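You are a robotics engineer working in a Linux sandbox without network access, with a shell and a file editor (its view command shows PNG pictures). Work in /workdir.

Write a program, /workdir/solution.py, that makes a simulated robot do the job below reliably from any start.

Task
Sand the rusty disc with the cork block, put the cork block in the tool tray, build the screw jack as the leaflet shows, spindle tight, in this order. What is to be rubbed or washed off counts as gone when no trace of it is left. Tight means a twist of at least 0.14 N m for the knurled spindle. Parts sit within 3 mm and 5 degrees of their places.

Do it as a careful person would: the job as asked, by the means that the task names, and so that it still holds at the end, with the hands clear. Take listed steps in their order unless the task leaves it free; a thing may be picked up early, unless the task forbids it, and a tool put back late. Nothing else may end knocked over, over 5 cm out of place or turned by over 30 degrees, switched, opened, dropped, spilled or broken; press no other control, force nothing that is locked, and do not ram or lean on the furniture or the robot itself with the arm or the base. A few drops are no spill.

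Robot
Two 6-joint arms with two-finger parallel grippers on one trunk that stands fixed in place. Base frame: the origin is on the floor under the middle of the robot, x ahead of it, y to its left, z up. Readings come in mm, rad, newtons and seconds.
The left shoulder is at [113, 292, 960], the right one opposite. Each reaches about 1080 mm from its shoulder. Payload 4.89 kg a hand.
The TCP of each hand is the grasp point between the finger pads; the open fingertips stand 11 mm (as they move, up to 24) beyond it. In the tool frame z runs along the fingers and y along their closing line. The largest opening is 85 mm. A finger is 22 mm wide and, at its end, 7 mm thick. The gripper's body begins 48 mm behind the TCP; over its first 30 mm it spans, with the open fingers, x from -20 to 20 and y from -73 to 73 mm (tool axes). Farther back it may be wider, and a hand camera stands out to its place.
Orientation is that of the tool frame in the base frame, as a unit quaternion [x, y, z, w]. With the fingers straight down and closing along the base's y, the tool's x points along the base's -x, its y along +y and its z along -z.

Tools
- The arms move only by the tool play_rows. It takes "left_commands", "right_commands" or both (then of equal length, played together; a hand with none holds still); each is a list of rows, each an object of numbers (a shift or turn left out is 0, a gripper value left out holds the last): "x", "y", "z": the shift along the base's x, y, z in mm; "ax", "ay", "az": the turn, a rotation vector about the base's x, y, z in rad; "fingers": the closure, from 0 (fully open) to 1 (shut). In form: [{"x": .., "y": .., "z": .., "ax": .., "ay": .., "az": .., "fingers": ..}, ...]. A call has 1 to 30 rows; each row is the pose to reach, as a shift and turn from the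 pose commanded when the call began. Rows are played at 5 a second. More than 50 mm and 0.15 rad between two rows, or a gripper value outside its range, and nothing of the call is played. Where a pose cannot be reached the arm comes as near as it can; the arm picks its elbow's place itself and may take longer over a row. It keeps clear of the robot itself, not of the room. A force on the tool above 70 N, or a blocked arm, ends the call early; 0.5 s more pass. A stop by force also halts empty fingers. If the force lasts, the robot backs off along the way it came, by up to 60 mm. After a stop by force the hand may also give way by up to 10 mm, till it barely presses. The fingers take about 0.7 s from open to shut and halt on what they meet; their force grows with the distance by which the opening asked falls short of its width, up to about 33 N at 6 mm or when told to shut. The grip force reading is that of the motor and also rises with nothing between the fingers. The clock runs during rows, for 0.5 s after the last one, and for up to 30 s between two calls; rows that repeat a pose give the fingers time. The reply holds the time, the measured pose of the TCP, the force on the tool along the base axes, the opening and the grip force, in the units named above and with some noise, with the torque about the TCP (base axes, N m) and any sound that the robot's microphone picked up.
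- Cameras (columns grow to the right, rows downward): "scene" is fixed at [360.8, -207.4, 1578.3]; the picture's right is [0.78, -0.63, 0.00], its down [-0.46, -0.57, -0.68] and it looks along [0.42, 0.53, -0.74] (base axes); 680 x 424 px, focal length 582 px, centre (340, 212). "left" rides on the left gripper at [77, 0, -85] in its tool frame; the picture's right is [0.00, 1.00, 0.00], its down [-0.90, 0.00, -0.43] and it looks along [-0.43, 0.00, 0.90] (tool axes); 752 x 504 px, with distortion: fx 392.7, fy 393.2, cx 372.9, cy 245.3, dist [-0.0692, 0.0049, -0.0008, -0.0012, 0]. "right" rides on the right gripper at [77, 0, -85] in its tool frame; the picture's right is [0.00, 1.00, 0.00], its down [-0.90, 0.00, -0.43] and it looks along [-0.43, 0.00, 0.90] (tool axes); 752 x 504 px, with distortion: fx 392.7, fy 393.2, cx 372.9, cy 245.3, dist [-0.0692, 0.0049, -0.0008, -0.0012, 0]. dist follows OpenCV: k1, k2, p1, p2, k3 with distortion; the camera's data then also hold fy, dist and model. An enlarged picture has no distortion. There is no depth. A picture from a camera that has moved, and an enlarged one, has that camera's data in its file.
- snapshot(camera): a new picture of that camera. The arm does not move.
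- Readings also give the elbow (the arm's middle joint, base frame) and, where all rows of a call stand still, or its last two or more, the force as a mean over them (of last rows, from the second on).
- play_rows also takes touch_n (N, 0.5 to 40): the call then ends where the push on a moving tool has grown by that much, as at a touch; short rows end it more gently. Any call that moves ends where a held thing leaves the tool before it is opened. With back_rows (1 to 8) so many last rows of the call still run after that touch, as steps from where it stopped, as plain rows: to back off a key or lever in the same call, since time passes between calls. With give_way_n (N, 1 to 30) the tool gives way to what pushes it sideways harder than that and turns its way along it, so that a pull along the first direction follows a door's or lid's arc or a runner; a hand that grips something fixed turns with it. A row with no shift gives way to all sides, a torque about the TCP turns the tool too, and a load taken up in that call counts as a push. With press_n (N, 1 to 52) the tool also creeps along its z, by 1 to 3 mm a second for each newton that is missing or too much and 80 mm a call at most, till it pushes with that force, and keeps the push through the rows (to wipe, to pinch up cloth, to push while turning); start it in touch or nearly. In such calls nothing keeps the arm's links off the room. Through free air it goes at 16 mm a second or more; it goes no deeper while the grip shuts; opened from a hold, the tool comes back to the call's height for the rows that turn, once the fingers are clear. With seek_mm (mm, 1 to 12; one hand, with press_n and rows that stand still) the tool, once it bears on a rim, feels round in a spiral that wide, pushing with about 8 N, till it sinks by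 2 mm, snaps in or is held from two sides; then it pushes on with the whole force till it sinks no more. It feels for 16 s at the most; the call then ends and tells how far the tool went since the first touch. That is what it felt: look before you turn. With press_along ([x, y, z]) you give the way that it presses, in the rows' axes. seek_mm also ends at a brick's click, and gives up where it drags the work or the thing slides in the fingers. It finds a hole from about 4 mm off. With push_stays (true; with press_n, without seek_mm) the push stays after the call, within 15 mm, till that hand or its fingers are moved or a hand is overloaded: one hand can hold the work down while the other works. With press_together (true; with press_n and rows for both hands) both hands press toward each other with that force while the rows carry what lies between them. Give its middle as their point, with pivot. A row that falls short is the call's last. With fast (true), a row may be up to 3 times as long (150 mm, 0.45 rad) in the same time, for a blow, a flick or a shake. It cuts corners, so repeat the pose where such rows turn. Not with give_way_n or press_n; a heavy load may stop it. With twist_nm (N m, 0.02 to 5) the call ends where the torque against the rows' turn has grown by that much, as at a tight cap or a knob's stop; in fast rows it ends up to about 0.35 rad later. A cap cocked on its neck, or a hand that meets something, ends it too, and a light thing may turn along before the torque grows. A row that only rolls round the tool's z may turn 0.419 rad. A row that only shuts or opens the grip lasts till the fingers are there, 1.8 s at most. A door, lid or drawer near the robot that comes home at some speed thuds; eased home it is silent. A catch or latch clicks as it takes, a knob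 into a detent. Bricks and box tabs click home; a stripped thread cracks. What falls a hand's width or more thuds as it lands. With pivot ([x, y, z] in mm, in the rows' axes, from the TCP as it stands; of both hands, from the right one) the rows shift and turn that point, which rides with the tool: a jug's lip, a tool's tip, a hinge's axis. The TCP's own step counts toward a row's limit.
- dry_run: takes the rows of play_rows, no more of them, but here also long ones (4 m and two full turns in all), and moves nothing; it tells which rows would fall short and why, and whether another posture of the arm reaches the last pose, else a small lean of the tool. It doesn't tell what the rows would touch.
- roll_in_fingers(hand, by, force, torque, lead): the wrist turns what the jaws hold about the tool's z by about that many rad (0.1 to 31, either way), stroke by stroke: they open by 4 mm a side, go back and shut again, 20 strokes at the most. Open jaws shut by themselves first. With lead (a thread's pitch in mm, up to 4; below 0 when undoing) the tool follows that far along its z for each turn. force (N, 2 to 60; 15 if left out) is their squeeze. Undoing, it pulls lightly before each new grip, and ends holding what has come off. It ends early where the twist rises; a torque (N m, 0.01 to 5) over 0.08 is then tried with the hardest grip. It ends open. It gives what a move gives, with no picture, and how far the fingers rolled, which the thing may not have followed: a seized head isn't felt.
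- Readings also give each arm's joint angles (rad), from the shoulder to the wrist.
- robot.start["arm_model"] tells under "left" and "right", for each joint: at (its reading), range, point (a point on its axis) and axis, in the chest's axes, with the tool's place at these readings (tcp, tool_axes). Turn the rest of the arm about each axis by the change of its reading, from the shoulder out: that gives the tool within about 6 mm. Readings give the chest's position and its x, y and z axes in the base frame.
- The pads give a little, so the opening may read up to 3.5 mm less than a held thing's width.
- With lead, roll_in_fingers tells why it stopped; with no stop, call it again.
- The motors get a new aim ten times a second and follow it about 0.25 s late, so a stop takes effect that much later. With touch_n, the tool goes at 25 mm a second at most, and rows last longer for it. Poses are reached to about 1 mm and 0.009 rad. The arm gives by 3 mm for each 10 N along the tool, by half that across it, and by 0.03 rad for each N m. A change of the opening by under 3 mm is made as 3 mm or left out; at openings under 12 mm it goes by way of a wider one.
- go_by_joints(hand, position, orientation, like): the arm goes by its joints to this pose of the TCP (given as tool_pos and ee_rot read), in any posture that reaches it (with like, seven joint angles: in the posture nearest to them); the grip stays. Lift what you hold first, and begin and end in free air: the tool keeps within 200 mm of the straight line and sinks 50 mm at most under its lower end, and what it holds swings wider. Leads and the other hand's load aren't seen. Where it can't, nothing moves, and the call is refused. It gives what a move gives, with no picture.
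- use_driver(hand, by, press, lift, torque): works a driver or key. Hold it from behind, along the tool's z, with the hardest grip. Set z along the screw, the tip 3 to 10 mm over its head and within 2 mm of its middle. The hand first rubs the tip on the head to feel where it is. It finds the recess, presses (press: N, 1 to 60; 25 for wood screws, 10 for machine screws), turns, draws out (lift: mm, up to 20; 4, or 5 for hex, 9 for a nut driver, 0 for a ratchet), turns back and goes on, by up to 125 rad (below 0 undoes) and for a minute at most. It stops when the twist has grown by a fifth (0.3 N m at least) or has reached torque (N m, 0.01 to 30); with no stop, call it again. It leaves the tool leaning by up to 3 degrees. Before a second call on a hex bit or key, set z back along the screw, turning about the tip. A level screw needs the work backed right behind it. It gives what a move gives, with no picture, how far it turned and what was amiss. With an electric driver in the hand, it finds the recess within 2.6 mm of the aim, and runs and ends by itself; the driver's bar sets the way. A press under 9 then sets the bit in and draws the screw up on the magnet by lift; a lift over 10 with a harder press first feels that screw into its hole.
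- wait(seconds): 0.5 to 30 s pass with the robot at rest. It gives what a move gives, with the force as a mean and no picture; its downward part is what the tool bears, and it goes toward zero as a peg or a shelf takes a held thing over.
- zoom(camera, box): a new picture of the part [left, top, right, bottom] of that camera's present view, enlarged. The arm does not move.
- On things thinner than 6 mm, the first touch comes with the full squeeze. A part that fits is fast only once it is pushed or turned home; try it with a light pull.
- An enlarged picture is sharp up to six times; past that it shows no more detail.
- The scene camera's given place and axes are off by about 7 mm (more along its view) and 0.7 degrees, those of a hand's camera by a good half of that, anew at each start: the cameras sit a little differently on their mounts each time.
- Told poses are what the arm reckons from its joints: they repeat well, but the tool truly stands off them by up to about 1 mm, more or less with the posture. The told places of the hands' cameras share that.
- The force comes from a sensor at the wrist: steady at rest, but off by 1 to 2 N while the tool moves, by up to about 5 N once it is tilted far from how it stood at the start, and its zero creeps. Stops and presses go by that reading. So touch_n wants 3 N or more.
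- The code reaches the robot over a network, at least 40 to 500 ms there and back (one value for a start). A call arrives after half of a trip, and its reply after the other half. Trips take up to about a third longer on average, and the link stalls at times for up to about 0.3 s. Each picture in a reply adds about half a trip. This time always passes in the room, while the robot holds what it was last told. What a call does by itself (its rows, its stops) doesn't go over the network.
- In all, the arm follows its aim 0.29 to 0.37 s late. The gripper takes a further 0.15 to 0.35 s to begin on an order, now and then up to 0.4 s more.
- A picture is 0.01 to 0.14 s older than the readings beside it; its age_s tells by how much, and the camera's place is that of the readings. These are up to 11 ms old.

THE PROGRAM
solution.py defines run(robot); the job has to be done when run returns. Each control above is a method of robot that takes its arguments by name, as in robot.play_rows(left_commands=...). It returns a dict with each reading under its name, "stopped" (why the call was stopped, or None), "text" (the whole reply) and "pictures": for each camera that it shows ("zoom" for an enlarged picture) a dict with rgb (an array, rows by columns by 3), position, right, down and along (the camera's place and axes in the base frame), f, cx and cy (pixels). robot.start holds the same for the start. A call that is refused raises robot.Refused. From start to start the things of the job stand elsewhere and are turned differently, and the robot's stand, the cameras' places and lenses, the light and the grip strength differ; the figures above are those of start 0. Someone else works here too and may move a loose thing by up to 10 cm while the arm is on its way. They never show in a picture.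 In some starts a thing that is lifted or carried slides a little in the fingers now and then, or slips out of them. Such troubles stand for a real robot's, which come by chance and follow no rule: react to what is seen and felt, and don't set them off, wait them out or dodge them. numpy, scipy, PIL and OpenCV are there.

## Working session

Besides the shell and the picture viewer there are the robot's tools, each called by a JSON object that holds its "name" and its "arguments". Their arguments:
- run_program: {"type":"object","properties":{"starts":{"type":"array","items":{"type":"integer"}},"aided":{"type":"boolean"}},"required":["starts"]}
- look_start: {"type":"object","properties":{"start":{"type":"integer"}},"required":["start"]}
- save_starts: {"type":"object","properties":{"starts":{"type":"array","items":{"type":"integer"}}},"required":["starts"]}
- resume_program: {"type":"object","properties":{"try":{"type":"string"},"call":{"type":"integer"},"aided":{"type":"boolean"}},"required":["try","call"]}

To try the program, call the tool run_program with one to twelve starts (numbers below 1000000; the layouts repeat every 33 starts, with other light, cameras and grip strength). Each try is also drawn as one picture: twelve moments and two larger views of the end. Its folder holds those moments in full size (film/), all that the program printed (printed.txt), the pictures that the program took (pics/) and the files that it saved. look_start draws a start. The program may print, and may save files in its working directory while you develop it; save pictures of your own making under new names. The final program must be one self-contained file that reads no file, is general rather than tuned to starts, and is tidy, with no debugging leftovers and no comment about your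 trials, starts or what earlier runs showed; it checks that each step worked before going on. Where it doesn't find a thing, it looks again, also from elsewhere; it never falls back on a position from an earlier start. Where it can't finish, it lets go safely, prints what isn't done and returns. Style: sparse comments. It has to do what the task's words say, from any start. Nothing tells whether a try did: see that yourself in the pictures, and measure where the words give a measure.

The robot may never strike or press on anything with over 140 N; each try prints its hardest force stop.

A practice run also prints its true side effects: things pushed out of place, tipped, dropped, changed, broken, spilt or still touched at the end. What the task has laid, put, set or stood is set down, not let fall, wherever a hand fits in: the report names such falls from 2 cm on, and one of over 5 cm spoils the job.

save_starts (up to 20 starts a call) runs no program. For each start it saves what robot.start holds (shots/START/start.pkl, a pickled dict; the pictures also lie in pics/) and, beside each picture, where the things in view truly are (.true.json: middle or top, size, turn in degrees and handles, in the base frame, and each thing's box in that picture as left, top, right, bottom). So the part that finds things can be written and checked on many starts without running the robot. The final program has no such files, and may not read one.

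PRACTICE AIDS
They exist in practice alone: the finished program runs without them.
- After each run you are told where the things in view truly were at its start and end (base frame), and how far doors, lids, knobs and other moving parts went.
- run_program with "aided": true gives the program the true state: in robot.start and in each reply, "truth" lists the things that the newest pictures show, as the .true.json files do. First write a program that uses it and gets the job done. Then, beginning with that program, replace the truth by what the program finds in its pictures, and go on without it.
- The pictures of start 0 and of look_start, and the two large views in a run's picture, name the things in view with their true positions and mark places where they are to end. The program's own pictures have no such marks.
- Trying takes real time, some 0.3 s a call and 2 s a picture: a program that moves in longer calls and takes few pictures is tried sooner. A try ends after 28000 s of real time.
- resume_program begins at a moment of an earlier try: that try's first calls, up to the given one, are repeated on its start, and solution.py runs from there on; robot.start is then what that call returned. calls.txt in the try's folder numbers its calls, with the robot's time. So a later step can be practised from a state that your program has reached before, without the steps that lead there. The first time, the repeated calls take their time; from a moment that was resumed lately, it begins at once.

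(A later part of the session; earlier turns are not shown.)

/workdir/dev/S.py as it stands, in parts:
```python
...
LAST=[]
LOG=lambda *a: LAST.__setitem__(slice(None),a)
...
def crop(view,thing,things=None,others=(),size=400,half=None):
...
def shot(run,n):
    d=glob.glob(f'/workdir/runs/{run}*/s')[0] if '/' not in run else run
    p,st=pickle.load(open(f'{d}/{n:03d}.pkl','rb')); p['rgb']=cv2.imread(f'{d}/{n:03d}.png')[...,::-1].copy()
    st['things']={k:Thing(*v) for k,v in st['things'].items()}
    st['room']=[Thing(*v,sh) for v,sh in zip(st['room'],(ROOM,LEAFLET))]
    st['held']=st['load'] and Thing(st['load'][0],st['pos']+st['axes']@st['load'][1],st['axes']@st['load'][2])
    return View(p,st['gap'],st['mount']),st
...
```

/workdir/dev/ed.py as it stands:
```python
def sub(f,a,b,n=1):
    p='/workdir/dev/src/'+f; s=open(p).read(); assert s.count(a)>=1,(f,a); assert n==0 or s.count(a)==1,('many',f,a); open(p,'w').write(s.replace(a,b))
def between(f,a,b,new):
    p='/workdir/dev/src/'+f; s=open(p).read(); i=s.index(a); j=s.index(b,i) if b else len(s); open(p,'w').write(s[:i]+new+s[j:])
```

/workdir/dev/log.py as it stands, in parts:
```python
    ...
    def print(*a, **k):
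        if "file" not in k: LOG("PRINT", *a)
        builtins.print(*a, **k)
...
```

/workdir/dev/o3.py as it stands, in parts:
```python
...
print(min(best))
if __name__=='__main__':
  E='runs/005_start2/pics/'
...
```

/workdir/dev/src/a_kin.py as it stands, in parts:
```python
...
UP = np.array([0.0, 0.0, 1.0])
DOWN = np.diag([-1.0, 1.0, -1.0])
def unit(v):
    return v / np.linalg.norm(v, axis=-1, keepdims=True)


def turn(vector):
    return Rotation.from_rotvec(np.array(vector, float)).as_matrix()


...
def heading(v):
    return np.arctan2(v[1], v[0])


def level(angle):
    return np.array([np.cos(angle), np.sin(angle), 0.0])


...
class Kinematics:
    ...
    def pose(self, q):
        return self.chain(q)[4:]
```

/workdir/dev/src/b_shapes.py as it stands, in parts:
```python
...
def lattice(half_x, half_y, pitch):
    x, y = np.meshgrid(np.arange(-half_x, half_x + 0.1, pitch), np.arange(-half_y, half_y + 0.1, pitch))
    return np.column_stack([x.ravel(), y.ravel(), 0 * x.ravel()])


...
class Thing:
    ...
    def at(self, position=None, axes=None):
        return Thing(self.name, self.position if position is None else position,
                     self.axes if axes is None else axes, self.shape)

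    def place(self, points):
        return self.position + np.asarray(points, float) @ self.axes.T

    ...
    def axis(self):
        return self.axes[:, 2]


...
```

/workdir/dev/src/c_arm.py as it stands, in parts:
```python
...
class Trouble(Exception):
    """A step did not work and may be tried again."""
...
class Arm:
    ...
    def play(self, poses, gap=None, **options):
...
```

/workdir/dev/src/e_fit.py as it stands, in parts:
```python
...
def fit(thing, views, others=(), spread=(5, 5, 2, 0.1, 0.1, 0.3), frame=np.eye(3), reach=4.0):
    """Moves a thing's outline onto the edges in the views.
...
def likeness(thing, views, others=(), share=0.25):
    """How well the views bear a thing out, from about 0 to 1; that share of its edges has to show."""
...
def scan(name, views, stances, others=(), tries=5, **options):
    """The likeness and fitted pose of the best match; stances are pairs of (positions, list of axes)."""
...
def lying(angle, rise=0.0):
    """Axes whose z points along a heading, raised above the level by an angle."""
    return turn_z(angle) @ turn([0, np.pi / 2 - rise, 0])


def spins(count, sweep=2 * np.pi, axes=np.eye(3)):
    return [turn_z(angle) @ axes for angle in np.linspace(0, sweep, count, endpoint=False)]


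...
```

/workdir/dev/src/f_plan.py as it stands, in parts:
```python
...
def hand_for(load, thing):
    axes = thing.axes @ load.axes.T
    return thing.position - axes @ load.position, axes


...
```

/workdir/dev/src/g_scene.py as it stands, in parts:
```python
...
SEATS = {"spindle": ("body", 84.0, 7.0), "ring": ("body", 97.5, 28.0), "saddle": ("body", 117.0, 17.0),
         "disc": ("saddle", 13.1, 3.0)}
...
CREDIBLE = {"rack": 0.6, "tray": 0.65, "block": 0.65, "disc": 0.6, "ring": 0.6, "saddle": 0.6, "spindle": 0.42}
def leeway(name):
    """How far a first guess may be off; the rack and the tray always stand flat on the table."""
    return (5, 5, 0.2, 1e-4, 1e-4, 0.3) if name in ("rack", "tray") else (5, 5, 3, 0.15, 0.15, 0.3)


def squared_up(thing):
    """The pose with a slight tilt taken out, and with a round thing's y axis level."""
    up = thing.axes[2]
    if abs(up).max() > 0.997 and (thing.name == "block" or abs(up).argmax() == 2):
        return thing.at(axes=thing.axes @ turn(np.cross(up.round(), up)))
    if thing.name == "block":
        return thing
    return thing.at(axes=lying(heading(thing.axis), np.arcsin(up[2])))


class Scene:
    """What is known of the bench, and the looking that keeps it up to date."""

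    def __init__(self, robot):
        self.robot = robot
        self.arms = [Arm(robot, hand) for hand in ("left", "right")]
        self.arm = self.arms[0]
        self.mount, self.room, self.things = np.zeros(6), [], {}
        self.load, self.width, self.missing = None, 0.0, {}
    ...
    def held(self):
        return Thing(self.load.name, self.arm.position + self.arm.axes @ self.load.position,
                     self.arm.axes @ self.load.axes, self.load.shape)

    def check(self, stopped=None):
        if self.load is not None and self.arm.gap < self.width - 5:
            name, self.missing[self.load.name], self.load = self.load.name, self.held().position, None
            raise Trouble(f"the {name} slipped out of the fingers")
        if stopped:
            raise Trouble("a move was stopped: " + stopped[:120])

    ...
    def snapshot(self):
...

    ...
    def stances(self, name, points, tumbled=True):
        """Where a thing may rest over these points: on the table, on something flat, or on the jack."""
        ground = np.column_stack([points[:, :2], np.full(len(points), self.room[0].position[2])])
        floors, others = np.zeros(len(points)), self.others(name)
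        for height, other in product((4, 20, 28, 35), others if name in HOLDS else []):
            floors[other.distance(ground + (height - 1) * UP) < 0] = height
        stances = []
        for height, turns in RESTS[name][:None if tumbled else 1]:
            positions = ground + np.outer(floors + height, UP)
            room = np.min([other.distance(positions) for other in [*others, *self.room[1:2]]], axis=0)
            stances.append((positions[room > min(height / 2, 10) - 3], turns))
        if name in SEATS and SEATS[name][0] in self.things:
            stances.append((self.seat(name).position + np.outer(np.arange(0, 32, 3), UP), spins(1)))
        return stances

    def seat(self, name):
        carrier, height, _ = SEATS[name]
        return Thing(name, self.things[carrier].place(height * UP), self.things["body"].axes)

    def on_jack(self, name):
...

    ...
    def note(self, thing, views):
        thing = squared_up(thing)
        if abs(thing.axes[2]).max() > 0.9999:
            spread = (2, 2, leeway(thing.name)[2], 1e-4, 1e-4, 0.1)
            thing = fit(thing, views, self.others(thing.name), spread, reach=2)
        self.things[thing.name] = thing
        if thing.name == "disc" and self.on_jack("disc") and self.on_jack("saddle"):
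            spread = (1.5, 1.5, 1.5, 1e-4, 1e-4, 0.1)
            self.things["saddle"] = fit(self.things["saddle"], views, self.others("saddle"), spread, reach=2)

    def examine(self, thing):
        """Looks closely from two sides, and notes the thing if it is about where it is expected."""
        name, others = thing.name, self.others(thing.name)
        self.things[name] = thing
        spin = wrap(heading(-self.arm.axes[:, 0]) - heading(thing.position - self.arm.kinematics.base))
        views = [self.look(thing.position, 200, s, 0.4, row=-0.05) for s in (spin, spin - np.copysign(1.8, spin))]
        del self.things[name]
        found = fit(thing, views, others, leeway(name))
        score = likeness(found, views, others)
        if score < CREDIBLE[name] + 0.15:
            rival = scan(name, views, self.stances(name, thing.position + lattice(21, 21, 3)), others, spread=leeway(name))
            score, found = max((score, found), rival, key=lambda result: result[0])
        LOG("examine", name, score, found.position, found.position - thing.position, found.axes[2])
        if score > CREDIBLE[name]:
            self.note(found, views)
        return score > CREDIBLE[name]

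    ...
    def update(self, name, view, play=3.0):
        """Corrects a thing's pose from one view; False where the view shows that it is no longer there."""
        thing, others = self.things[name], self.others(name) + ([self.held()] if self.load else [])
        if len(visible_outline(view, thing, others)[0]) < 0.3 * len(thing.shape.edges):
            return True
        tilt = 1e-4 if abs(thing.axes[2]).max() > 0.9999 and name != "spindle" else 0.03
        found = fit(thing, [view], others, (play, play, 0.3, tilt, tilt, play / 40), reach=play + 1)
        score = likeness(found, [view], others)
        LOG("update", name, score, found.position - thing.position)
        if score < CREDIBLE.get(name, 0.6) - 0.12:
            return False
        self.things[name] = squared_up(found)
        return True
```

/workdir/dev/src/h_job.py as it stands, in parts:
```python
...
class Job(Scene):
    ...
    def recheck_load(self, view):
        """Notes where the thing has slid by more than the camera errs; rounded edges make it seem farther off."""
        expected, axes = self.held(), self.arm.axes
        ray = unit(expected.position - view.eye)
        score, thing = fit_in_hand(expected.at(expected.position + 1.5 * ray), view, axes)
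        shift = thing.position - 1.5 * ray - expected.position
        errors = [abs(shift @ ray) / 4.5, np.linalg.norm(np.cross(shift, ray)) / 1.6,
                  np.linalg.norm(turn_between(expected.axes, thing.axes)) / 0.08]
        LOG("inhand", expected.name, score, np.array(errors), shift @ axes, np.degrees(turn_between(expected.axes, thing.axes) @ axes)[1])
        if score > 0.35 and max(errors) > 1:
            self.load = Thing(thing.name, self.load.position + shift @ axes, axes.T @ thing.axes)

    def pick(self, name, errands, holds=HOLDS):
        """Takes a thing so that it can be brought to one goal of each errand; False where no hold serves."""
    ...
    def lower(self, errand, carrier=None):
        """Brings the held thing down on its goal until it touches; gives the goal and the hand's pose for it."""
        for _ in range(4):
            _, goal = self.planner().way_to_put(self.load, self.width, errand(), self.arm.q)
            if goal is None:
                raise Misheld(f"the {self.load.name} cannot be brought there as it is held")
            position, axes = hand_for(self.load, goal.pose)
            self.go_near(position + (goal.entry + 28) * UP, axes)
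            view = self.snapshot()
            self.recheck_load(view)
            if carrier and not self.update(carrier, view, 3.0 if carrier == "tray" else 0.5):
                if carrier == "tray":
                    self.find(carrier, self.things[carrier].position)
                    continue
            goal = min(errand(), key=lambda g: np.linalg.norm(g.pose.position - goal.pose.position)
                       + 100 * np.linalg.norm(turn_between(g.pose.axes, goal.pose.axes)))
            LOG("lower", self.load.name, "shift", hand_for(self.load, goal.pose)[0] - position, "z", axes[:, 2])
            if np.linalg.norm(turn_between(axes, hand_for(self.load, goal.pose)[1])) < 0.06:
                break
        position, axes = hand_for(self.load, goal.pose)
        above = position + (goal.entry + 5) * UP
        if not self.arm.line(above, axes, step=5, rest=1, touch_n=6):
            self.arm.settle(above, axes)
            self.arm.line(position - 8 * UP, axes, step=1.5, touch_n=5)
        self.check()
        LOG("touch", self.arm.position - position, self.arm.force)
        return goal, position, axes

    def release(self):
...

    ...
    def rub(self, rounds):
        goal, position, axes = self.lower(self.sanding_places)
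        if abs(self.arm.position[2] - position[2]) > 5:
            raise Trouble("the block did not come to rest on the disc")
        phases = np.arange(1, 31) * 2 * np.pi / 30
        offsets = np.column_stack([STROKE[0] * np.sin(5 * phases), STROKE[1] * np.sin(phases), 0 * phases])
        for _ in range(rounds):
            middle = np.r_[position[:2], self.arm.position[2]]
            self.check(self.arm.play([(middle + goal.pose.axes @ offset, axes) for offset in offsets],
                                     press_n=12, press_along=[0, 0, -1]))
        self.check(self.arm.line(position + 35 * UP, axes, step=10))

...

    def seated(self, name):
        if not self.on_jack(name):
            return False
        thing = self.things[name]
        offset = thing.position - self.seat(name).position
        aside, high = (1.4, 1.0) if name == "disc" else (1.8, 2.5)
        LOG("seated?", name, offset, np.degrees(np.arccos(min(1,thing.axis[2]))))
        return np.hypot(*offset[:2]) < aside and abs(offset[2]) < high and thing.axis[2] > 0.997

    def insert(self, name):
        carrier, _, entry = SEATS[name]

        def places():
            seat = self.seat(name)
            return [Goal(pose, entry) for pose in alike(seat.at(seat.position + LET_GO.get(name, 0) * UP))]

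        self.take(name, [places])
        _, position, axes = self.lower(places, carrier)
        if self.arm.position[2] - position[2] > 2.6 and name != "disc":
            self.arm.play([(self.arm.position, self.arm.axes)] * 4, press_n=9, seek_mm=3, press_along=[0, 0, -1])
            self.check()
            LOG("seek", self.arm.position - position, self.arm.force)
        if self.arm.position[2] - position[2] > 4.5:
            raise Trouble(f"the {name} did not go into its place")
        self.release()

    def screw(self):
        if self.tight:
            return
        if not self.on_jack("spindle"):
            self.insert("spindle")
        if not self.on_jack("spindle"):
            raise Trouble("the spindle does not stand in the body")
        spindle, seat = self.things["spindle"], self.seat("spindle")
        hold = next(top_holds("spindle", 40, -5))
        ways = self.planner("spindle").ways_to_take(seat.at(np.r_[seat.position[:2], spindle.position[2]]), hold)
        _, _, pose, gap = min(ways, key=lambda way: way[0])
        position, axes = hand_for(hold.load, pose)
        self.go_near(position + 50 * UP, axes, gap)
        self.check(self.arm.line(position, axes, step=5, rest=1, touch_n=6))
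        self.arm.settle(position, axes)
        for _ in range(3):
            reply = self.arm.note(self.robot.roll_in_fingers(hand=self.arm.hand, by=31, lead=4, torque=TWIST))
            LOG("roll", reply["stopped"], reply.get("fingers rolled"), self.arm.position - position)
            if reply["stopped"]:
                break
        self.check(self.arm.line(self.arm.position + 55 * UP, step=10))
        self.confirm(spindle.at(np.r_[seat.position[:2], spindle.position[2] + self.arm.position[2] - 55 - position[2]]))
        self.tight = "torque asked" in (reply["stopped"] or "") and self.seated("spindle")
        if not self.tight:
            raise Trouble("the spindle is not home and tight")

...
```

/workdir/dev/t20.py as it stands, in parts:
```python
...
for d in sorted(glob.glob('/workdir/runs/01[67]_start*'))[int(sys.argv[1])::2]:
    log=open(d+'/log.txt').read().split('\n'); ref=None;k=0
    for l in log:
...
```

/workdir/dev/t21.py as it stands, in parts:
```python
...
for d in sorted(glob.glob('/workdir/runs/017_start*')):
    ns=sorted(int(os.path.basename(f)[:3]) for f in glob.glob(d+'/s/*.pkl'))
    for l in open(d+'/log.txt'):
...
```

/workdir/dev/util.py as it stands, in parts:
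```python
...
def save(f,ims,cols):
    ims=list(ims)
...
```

View /workdir/dev/m.png

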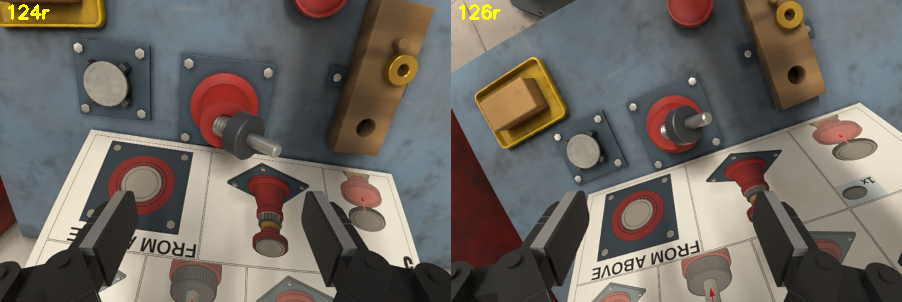

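```bash
cd /workdir/dev && python3 - <<'E'
from ed import *
sub('g_scene.py','''        score = likeness(found, views, others)
        if score < CREDIBLE[name] + 0.15:
            rival = scan(name, views, self.stances(name, thing.position + lattice(21, 21, 3)), others, spread=leeway(name))
            score, found = max((score, found), rival, key=lambda result: result[0])
''','''        rival = scan(name, views, self.stances(name, thing.position + lattice(21, 21, 3)), others, spread=leeway(name))
        score, found = max((likeness(found, views, others), found), rival, key=lambda result: result[0])
''')
sub('g_scene.py','''np.outer(np.arange(0, 32, 3), UP), spins(1)))
''','''np.outer(np.arange(0, 32, 3), UP), spins(1)))
        if name == "spindle":
            stances += [(self.things["body"].place(76 * UP) + np.outer(np.arange(21, 34, 3), axes[:, 2]), [axes])
                        for rise in (1.1, 1.33) for axes in spins(16, axes=lying(0, rise))]
''')
sub('g_scene.py','(play, play, 0.3, tilt','(play, play, 0.05, tilt')
sub('h_job.py','''        if score > 0.35 and max(errors) > 1:
''','''        if score > 0.35 and max(errors) > 1:
            likely, doubt = np.diag([1.5, 1.5, 5.0]) ** 2, 0.2 * np.eye(3) + 4 * np.outer(ray, ray)
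            shift = likely @ np.linalg.solve(likely + doubt, shift)
''')
between('h_job.py','''        _, position, axes = self.lower(places, carrier)''','''    def screw(''','''        goal = self.lower(places, carrier)
        if name != "disc" and self.held().position[2] - goal.position[2] > 2.6:
            self.check(None if self.arm.play([(self.arm.position, self.arm.axes)] * 4, press_n=9, seek_mm=3, press_along=[0, 0, -1]) else None)
            LOG("seek", self.held().position - goal.position, self.arm.force)
            self.recheck_load(self.snapshot())
        if self.held().position[2] - goal.position[2] > 3.2 or abs(self.held().axis[2]) < 0.99:
            raise Trouble(f"the {name} did not go into its place")
        self.release()

''')
sub('h_job.py','''self.check(None if self.arm.play([(self.arm.position, self.arm.axes)] * 4, press_n=9, seek_mm=3, press_along=[0, 0, -1]) else None)''','''self.arm.play([(self.arm.position, self.arm.axes)] * 4, press_n=9, seek_mm=3, press_along=[0, 0, -1])
            self.check()''')
sub('h_job.py','''        return goal, position, axes
''','''        return goal.pose
''')
sub('h_job.py','''"""Brings the held thing down on its goal until it touches; gives the goal and the hand's pose for it."""''','''"""Brings the held thing down on one of the errand's goals until it touches, and gives that pose."""''')
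sub('h_job.py','''        goal, position, axes = self.lower(self.sanding_places)
''','''        goal = self.lower(self.sanding_places)
        position, axes = hand_for(self.load, goal)
''')
sub('h_job.py','middle + goal.pose.axes @ offset','middle + goal.axes @ offset')
sub('h_job.py','''        if not self.on_jack("spindle"):
            self.insert("spindle")
        if not self.on_jack("spindle"):
''','''        if not self.stands("spindle"):
            self.insert("spindle")
        if not self.stands("spindle"):
''')
sub('h_job.py','''    def seated(self, name):
        if not self.on_jack(name):
            return False
        thing = self.things[name]
        offset = thing.position - self.seat(name).position
''','''    def stands(self, name):
        return self.on_jack(name) and self.things[name].axis[2] > 0.99

    def seated(self, name):
        if not self.stands(name):
            return False
        thing = self.things[name]
        offset = thing.position - self.seat(name).position
''')
E
cat > t22.py <<'E'
from S import *
import re
class A: pass
def ex(d,n):
    ns=sorted(int(os.path.basename(f)[:3]) for f in glob.glob(d+'/s/*.pkl'))
    vs=[shot(d+'/s',k)[0] for k in (ns[ns.index(n)-1],n)]; st=shot(d+'/s',n)[1]
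    J=Job.__new__(Job); J.things=st['things']; J.room=st['room']; J.load=None; J.arm=A(); J.arm.axes=DOWN; J.arm.kinematics=A(); J.arm.kinematics.base=np.zeros(3)
    it=iter(vs); J.look=lambda *a,**k: next(it)
    return J
if __name__=='__main__':
  for d in sorted(glob.glob(f'/workdir/runs/{sys.argv[1]}_start*')):
    for l in open(d+'/log.txt'):
        m=re.match(r'\[(\d+)\] examine (\w+) (\S+) \[([^\]]*)\]',l)
        if not m or m[2] not in sys.argv[2]: continue
        J=ex(d,int(m[1])); t0=time.time(); ok=J.examine(J.things[m[2]]); L=list(LAST)
        print(d[-7:],m[1],m[2],m[3],'->',round(L[2],2),L[3],L[5],ok and m[2] in SEATS and J.on_jack(m[2]) and (J.seated(m[2]),J.things[m[2]].position-J.seat(m[2]).position),round(time.time()-t0,1))
E
cd ..; python3 dev/t22.py 018 disc | head -32; python3 - <<'E'
import sys; sys.path.insert(0,'/workdir/dev')
from t22 import *
J=ex('/workdir/runs/018_start7',124); print(J.examine(J.things['spindle']),LAST)
E
```

```text
start10 209 disc 0.93 -> 0.94 [870.92 308.23 870.74] [ 0.02 -0.04  1.  ] (np.False_, array([ 0.94, -0.63,  1.4 ])) 0.6
start10 233 disc 0.97 -> 0.97 [869.59 309.08 869.07] [0.07 0.03 1.  ] (np.True_, array([-0.63,  0.12,  0.03])) 0.6
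start10 245 disc 0.98 -> 0.98 [869.35 309.   869.61] [0.05 0.03 1.  ] (np.True_, array([-0.81,  0.25,  0.59])) 0.6
start22 182 disc 0.96 -> 0.96 [819.4  410.45 870.22] [ 0.02 -0.02  1.  ] (np.True_, array([-0.7 ,  0.19,  0.38])) 0.6
start22 194 disc 0.96 -> 0.96 [819.3  410.23 869.9 ] [ 0.02 -0.01  1.  ] (np.True_, array([-0.6 ,  0.04,  0.06])) 0.6
start25 183 disc 0.96 -> 0.96 [870.53 259.65 872.9 ] [ 0.09 -0.15  0.98] (False, array([ 0.06, -0.3 ,  2.34])) 0.6
start25 201 disc 0.97 -> 0.97 [870.01 258.91 870.32] [-0.01  0.05  1.  ] (np.True_, array([ 0.11, -0.8 ,  0.15])) 0.6
start25 213 disc 0.97 -> 0.97 [869.36 259.04 870.26] [0.05 0.01 1.  ] (np.True_, array([-0.68, -0.38,  0.61])) 0.6
start28 184 disc 0.92 -> 0.92 [820.03 310.93 872.91] [ 0.1  -0.14  0.98] (False, array([ 0.24, -0.06,  3.06])) 0.6
start28 208 disc 0.93 -> 0.93 [819.68 310.73 869.83] [-0.    0.01  1.  ] (np.True_, array([-0.15, -0.14, -0.18])) 0.6
start28 220 disc 0.93 -> 0.93 [819.59 310.66 869.59] [-0.    0.01  1.  ] (np.True_, array([-0.24, -0.09,  0.1 ])) 0.6
start30 214 disc 0.93 -> 0.93 [820.61 310.49 871.97] [ 0.09 -0.13  0.99] (False, array([0.51, 0.14, 2.47])) 0.6
start30 238 disc 0.93 -> 0.93 [820.77 310.11 869.68] [ 0. -0.  1.] (np.True_, array([0.38, 0.01, 0.04])) 0.7
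start30 250 disc 0.93 -> 0.93 [821.03 310.04 869.31] [ 0. -0.  1.] (np.True_, array([ 0.43, -0.04, -0.19])) 0.7
_start4 183 disc 0.96 -> 0.96 [920.06 308.82 871.14] [ 0.14 -0.13  0.98] (False, array([0.28, 0.02, 2.44])) 0.7
_start4 207 disc 0.97 -> 0.97 [919.78 308.3  868.47] [ 0.04 -0.03  1.  ] (np.True_, array([-0.54, -0.65,  0.57])) 0.7
_start4 219 disc 0.97 -> 0.97 [919.68 308.46 868.5 ] [ 0.03 -0.04  1.  ] (np.True_, array([-0.37, -0.55,  0.29])) 0.8
_start5 190 disc 0.94 -> 0.94 [870.55 410.01 869.26] [ 0.01 -0.    1.  ] (np.True_, array([ 0.33,  0.16, -0.19])) 0.7
_start5 202 disc 0.94 -> 0.94 [870.34 409.98 869.35] [0. 0. 1.] (np.True_, array([ 0.33,  0.17, -0.23])) 0.7
_start6 211 disc 0.96 -> 0.96 [820.33 310.88 870.79] [ 0.01 -0.03  1.  ] (np.True_, array([-0.27,  0.53,  0.3 ])) 0.8
_start6 223 disc 0.96 -> 0.96 [820.39 310.65 871.28] [ 0.01 -0.02  1.  ] (np.True_, array([-0.16,  0.38, -0.13])) 0.8
_start7 268 disc 0.95 -> 0.95 [820.06 309.94 872.7 ] [0.09 0.17 0.98] (False, array([-0.25, -0.58,  2.96])) 0.7
_start7 292 disc 0.96 -> 0.96 [820.16 310.76 869.79] [0.01 0.02 1.  ] (np.True_, array([-0.16,  0.08, -0.09])) 0.7
_start7 304 disc 0.96 -> 0.96 [820.35 310.59 869.59] [ 0.01 -0.01  1.  ] (np.True_, array([-0.1 ,  0.27, -0.07])) 0.8
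_start9 183 disc 0.98 -> 0.98 [869.32 310.71 869.49] [ 0.03 -0.04  1.  ] (np.True_, array([-0.42, -0.62,  0.27])) 0.8
_start9 195 disc 0.98 -> 0.98 [869.54 311.29 869.2 ] [-0.04 -0.02  1.  ] (np.True_, array([-0.3 ,  0.05, -0.07])) 0.8
False ['examine', 'spindle', np.float64(0.35564168458460577), array([815.27, 322.24, 840.27]), array([-4.62, 14.03, -1.96]), array([-0.44,  0.03,  0.9 ])]
```

```bash
cd /workdir/dev && python3 - <<'E'
from ed import *
between('g_scene.py','def squared_up(','class Scene','''def squared_up(thing, slight=0.08):
    """The pose with a slight tilt taken out, and with a round thing's y axis level."""
    up = thing.axes[2]
    if abs(up).max() > np.cos(slight) and (thing.name == "block" or abs(up).argmax() == 2):
        return thing.at(axes=thing.axes @ turn(unit(np.cross(up.round(), up) + 1e-12) * np.arccos(min(abs(up).max(), 1))))
    if thing.name == "block":
        return thing
    return thing.at(axes=lying(heading(thing.axis), np.arcsin(up[2])))


''')
between('g_scene.py','''        thing = squared_up(thing)
        if abs(thing.axes[2]).max() > 0.9999:''','''        if thing.name == "disc" and''','''        """Notes a thing's pose, as lying flat where that suits the views about as well."""
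        others, flat = self.others(thing.name), squared_up(thing, 0.26)
        if abs(flat.axes[2]).max() > 0.9999:
            flat = fit(flat, views, others, (*leeway(thing.name)[:3], 1e-4, 1e-4, 0.1), reach=3)
            if likeness(flat, views, others) > likeness(thing, views, others) - 0.05:
                thing = flat
        self.things[thing.name] = squared_up(thing)
''')
sub('h_job.py','''        thing = self.things[name]
        offset = thing.position - self.seat(name).position
''','''        thing = self.things[name]
        offset = thing.position - self.seat(name).position
''')
E
cd ..; python3 dev/t22.py 018 disc | cut -c1-150 | sed 's/np.//g; s/array//'; python3 dev/t22.py 017 disc | cut -c1-150| sed 's/np.//g; s/array//' | grep "("
```

```text
start10 209 disc 0.93 -> 0.94 [870.92 308.23 870.74] [ 0.02 -0.04  1.  ] (False_, ([ 0.93, -0.63,  1.34])) 0.8
start10 233 disc 0.97 -> 0.97 [869.59 309.08 869.07] [0.07 0.03 1.  ] (True_, ([-0.63,  0.13,  0.05])) 0.8
start10 245 disc 0.98 -> 0.98 [869.35 309.   869.61] [0.05 0.03 1.  ] (True_, ([-0.79,  0.25,  0.6 ])) 0.9
start22 182 disc 0.96 -> 0.96 [819.4  410.45 870.22] [ 0.02 -0.02  1.  ] (True_, ([-0.7 ,  0.19,  0.39])) 0.8
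start22 194 disc 0.96 -> 0.96 [819.3  410.23 869.9 ] [ 0.02 -0.01  1.  ] (True_, ([-0.6 ,  0.04,  0.06])) 0.8
start25 183 disc 0.96 -> 0.96 [870.53 259.65 872.9 ] [ 0.09 -0.15  0.98] (True_, ([-0.24,  0.05,  0.22])) 0.8
start25 201 disc 0.97 -> 0.97 [870.01 258.91 870.32] [-0.01  0.05  1.  ] (True_, ([ 0.09, -0.8 ,  0.1 ])) 0.7
start25 213 disc 0.97 -> 0.97 [869.36 259.04 870.26] [0.05 0.01 1.  ] (True_, ([-0.67, -0.37,  0.62])) 0.8
start28 184 disc 0.92 -> 0.92 [820.03 310.93 872.91] [ 0.1  -0.14  0.98] (False_, ([0.01, 0.04, 5.57])) 0.8
start28 208 disc 0.93 -> 0.93 [819.68 310.73 869.83] [-0.    0.01  1.  ] (True_, ([-0.16, -0.16, -0.16])) 0.8
start28 220 disc 0.93 -> 0.93 [819.59 310.66 869.59] [-0.    0.01  1.  ] (True_, ([-0.24, -0.09,  0.12])) 0.8
start30 214 disc 0.93 -> 0.93 [820.61 310.49 871.97] [ 0.09 -0.13  0.99] (True_, ([ 0.27, -0.16, -0.07])) 0.8
start30 238 disc 0.93 -> 0.93 [820.77 310.11 869.68] [ 0. -0.  1.] (True_, ([0.38, 0.01, 0.06])) 0.8
start30 250 disc 0.93 -> 0.93 [821.03 310.04 869.31] [ 0. -0.  1.] (True_, ([ 0.43, -0.02, -0.21])) 0.8
_start4 183 disc 0.96 -> 0.96 [920.06 308.82 871.14] [ 0.14 -0.13  0.98] (True_, ([ 0.01, -0.29,  0.31])) 0.8
_start4 207 disc 0.97 -> 0.97 [919.78 308.3  868.47] [ 0.04 -0.03  1.  ] (True_, ([-0.52, -0.61,  0.5 ])) 0.8
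_start4 219 disc 0.97 -> 0.97 [919.68 308.46 868.5 ] [ 0.03 -0.04  1.  ] (True_, ([-0.37, -0.54,  0.25])) 0.8
_start5 190 disc 0.94 -> 0.94 [870.55 410.01 869.26] [ 0.01 -0.    1.  ] (True_, ([ 0.34,  0.16, -0.2 ])) 0.7
_start5 202 disc 0.94 -> 0.94 [870.34 409.98 869.35] [0. 0. 1.] (True_, ([ 0.34,  0.18, -0.2 ])) 0.8
_start6 211 disc 0.96 -> 0.96 [820.33 310.88 870.79] [ 0.01 -0.03  1.  ] (True_, ([-0.29,  0.52,  0.3 ])) 0.8
_start6 223 disc 0.96 -> 0.96 [820.39 310.65 871.28] [ 0.01 -0.02  1.  ] (True_, ([-0.17,  0.38, -0.13])) 0.8
_start7 268 disc 0.95 -> 0.95 [820.06 309.94 872.7 ] [0.09 0.17 0.98] (True_, ([-0.36, -0.27,  0.09])) 0.8
_start7 292 disc 0.96 -> 0.96 [820.16 310.76 869.79] [0.01 0.02 1.  ] (True_, ([-0.15,  0.08, -0.1 ])) 0.8
_start7 304 disc 0.96 -> 0.96 [820.35 310.59 869.59] [ 0.01 -0.01  1.  ] (True_, ([-0.09,  0.26, -0.09])) 0.8
_start9 183 disc 0.98 -> 0.98 [869.32 310.71 869.49] [ 0.03 -0.04  1.  ] (True_, ([-0.42, -0.62,  0.29])) 0.8
_start9 195 disc 0.98 -> 0.98 [869.54 311.29 869.2 ] [-0.04 -0.02  1.  ] (True_, ([-0.3 ,  0.04, -0.1 ])) 0.8
start13 211 disc 0.94 -> 0.94 [870.56 260.33 870.39] [0.01 0.01 1.  ] (True_, ([0.16, 0.01, 0.04])) 0.8
start13 223 disc 0.94 -> 0.94 [870.54 260.13 870.54] [0.01 0.01 1.  ] (True_, ([0.21, 0.06, 0.02])) 0.8
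start16 258 disc 0.97 -> 0.97 [819.46 309.76 870.06] [ 0.02 -0.05  1.  ] (True_, ([-0.42,  0.06,  0.18])) 0.8
start16 270 disc 0.98 -> 0.98 [819.61 309.73 870.29] [ 0.03 -0.05  1.  ] (True_, ([-0.39,  0.09,  0.14])) 0.8
start21 238 disc 0.96 -> 0.96 [869.61 259.43 869.08] [ 0.02 -0.03  1.  ] (True_, ([-0.27, -0.5 ,  0.21])) 0.7
start21 250 disc 0.96 -> 0.96 [869.78 259.46 868.96] [ 0.02 -0.03  1.  ] (True_, ([-0.18, -0.39,  0.1 ])) 0.7
start24 183 disc 0.96 -> 0.96 [870.32 261.07 870.01] [ 0.01 -0.03  1.  ] (True_, ([ 0.15,  0.36, -0.01])) 0.7
start24 195 disc 0.96 -> 0.96 [870.42 260.93 869.97] [ 0.01 -0.03  1.  ] (True_, ([0.15, 0.37, 0.06])) 0.7
start25 243 disc 0.95 -> 0.92 [862.94 261.51 872.48] [-0.03  0.03  1.  ] (False_, ([-6.69,  1.45,  2.31])) 0.7
start26 208 disc 0.96 -> 0.96 [820.17 260.21 871.04] [ 0.02 -0.02  1.  ] (True_, ([-0.39,  0.22,  0.31])) 0.7
start26 220 disc 0.96 -> 0.96 [820.1  260.21 871.19] [ 0.01 -0.01  1.  ] (True_, ([-0.18,  0.13, -0.03])) 0.8
start29 186 disc 0.97 -> 0.97 [819.83 310.24 869.86] [0.04 0.04 1.  ] (True_, ([-0.48, -0.08,  0.03])) 0.8
start29 198 disc 0.97 -> 0.97 [819.71 310.26 870.16] [0.03 0.03 1.  ] (True_, ([-0.55,  0.15,  0.31])) 0.7
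```

```bash
cd /workdir/dev && python3 - <<'E'
from ed import *
sub('g_scene.py','''        others, flat = self.others(thing.name), squared_up(thing, 0.26)
''','''        others, flat = self.others(thing.name), squared_up(thing, 0.26)
        on_saddle = thing.name == "disc" and self.on_jack("saddle")
        if on_saddle and np.linalg.norm(thing.position - self.seat("disc").position) < 5:
            flat = self.seat("disc")
''')
sub('g_scene.py','''        if thing.name == "disc" and self.on_jack("disc") and self.on_jack("saddle"):''','''        if on_saddle and self.on_jack("disc"):''')
sub('g_scene.py','''(*leeway(thing.name)[:3], 1e-4, 1e-4, 0.1), reach=3)''','''(*leeway(thing.name)[:3], 1e-4, 1e-4, 0.1), reach=2)''')
E
cd ..; for r in 018 017; do python3 dev/t22.py $r disc | cut -c1-150| sed 's/np.//g; s/array//' | grep "(" | awk '{print $1,$2,$(NF-5),$(NF-4),$(NF-3),$(NF-2),$(NF-1)}' | paste - - ; done; python3 - <<'E'
import sys; sys.path.insert(0,'/workdir/dev')
from t22 import *
d='/workdir/runs/018_start7/s'
vs=[shot(d,k)[0] for k in (122,124,126)]; J=ex('/workdir/runs/018_start7',124); oth=J.others('spindle'); ims=[]
for v in vs:
    s,t=scan('spindle',[v],J.stances('spindle',J.things['body'].position+lattice(21,21,3)),oth,spread=leeway('spindle')); print(s,t.position,t.axis); ims.append(crop(v,t,others=oth,size=300))
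save('dev/m.png',ims,3)
E
```

```text
start10 209 (False_, ([ 0.94, -0.64, 1.35]))	start10 233 ] (True_, ([-0.69, 0.13, 0.07]))
start10 245 (True_, ([-0.81, 0.23, 0.6 ]))	start22 182 ] (True_, ([-0.69, 0.17, 0.31]))
start22 194 ] (True_, ([-0.64, 0.01, 0.12]))	start25 183 (True_, ([-0.26, 0.05, 0.2 ]))
start25 201 (True_, ([ 0.11, -0.82, 0.16]))	start25 213 (True_, ([-0.7 , -0.37, 0.62]))
start28 184 0.98] (True_, ([0.02, 0.14, 0.04]))	start28 208 ] (True_, ([-0.16, -0.15, -0.17]))
start28 220 ] (True_, ([-0.24, -0.09, 0.12]))	start30 214 ([ 0.28, -0.1 , -0.08]))
start30 238 (True_, ([ 0.39, -0.02, 0.05]))	start30 250 ([ 0.43, -0.04, -0.2 ]))
_start4 183 (True_, ([ 0.06, -0.28, 0.23]))	_start4 207 ] (True_, ([-0.54, -0.65, 0.62]))
_start4 219 ] (True_, ([-0.39, -0.53, 0.26]))	_start5 190 (True_, ([ 0.33, 0.16, -0.19]))
_start5 202 (True_, ([ 0.33, 0.18, -0.21]))	_start6 211 (True_, ([-0.3 , 0.54, 0.34]))
_start6 223 ] (True_, ([-0.19, 0.34, -0.14]))	_start7 268 (True_, ([-0.33, -0.3 , -0.01]))
_start7 292 ] (True_, ([-0.18, 0.06, -0.11]))	_start7 304 ] (True_, ([-0.13, 0.29, -0.02]))
_start9 183 (True_, ([-0.4 , -0.55, 0.19]))	_start9 195 ] (True_, ([-0.25, 0.07, -0.05]))
start13 211 (True_, ([ 0.15, -0.01, 0.01]))	start13 223 ([ 0.19, 0.05, -0. ]))
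start16 258 ] (True_, ([-0.37, 0.04, 0.14]))	start16 270 ] (True_, ([-0.34, 0.05, 0.11]))
start21 238 ] (True_, ([-0.22, -0.52, 0.17]))	start21 250 ] (True_, ([-0.14, -0.38, 0.06]))
start24 183 (True_, ([ 0.15, 0.35, -0.03]))	start24 195 ] (True_, ([0.13, 0.36, 0.06]))
start25 243 ] (False_, ([-6.74, 1.43, 2.35]))	start26 208 ] (True_, ([-0.37, 0.21, 0.27]))
start26 220 ] (True_, ([-0.17, 0.12, -0.05]))	start29 186 (True_, ([-0.45, -0.05, 0. ]))
start29 198 (True_, ([-0.51, 0.1 , 0.25]))	
0.34049980007921404 [821.42 325.58 846.01] [-0.02  0.48  0.87]
0.47397103996629797 [815.93 322.1  842.06] [-0.16  0.41  0.9 ]
0.6662375511698352 [818.68 325.44 841.33] [-0.03  0.36  0.93]
```

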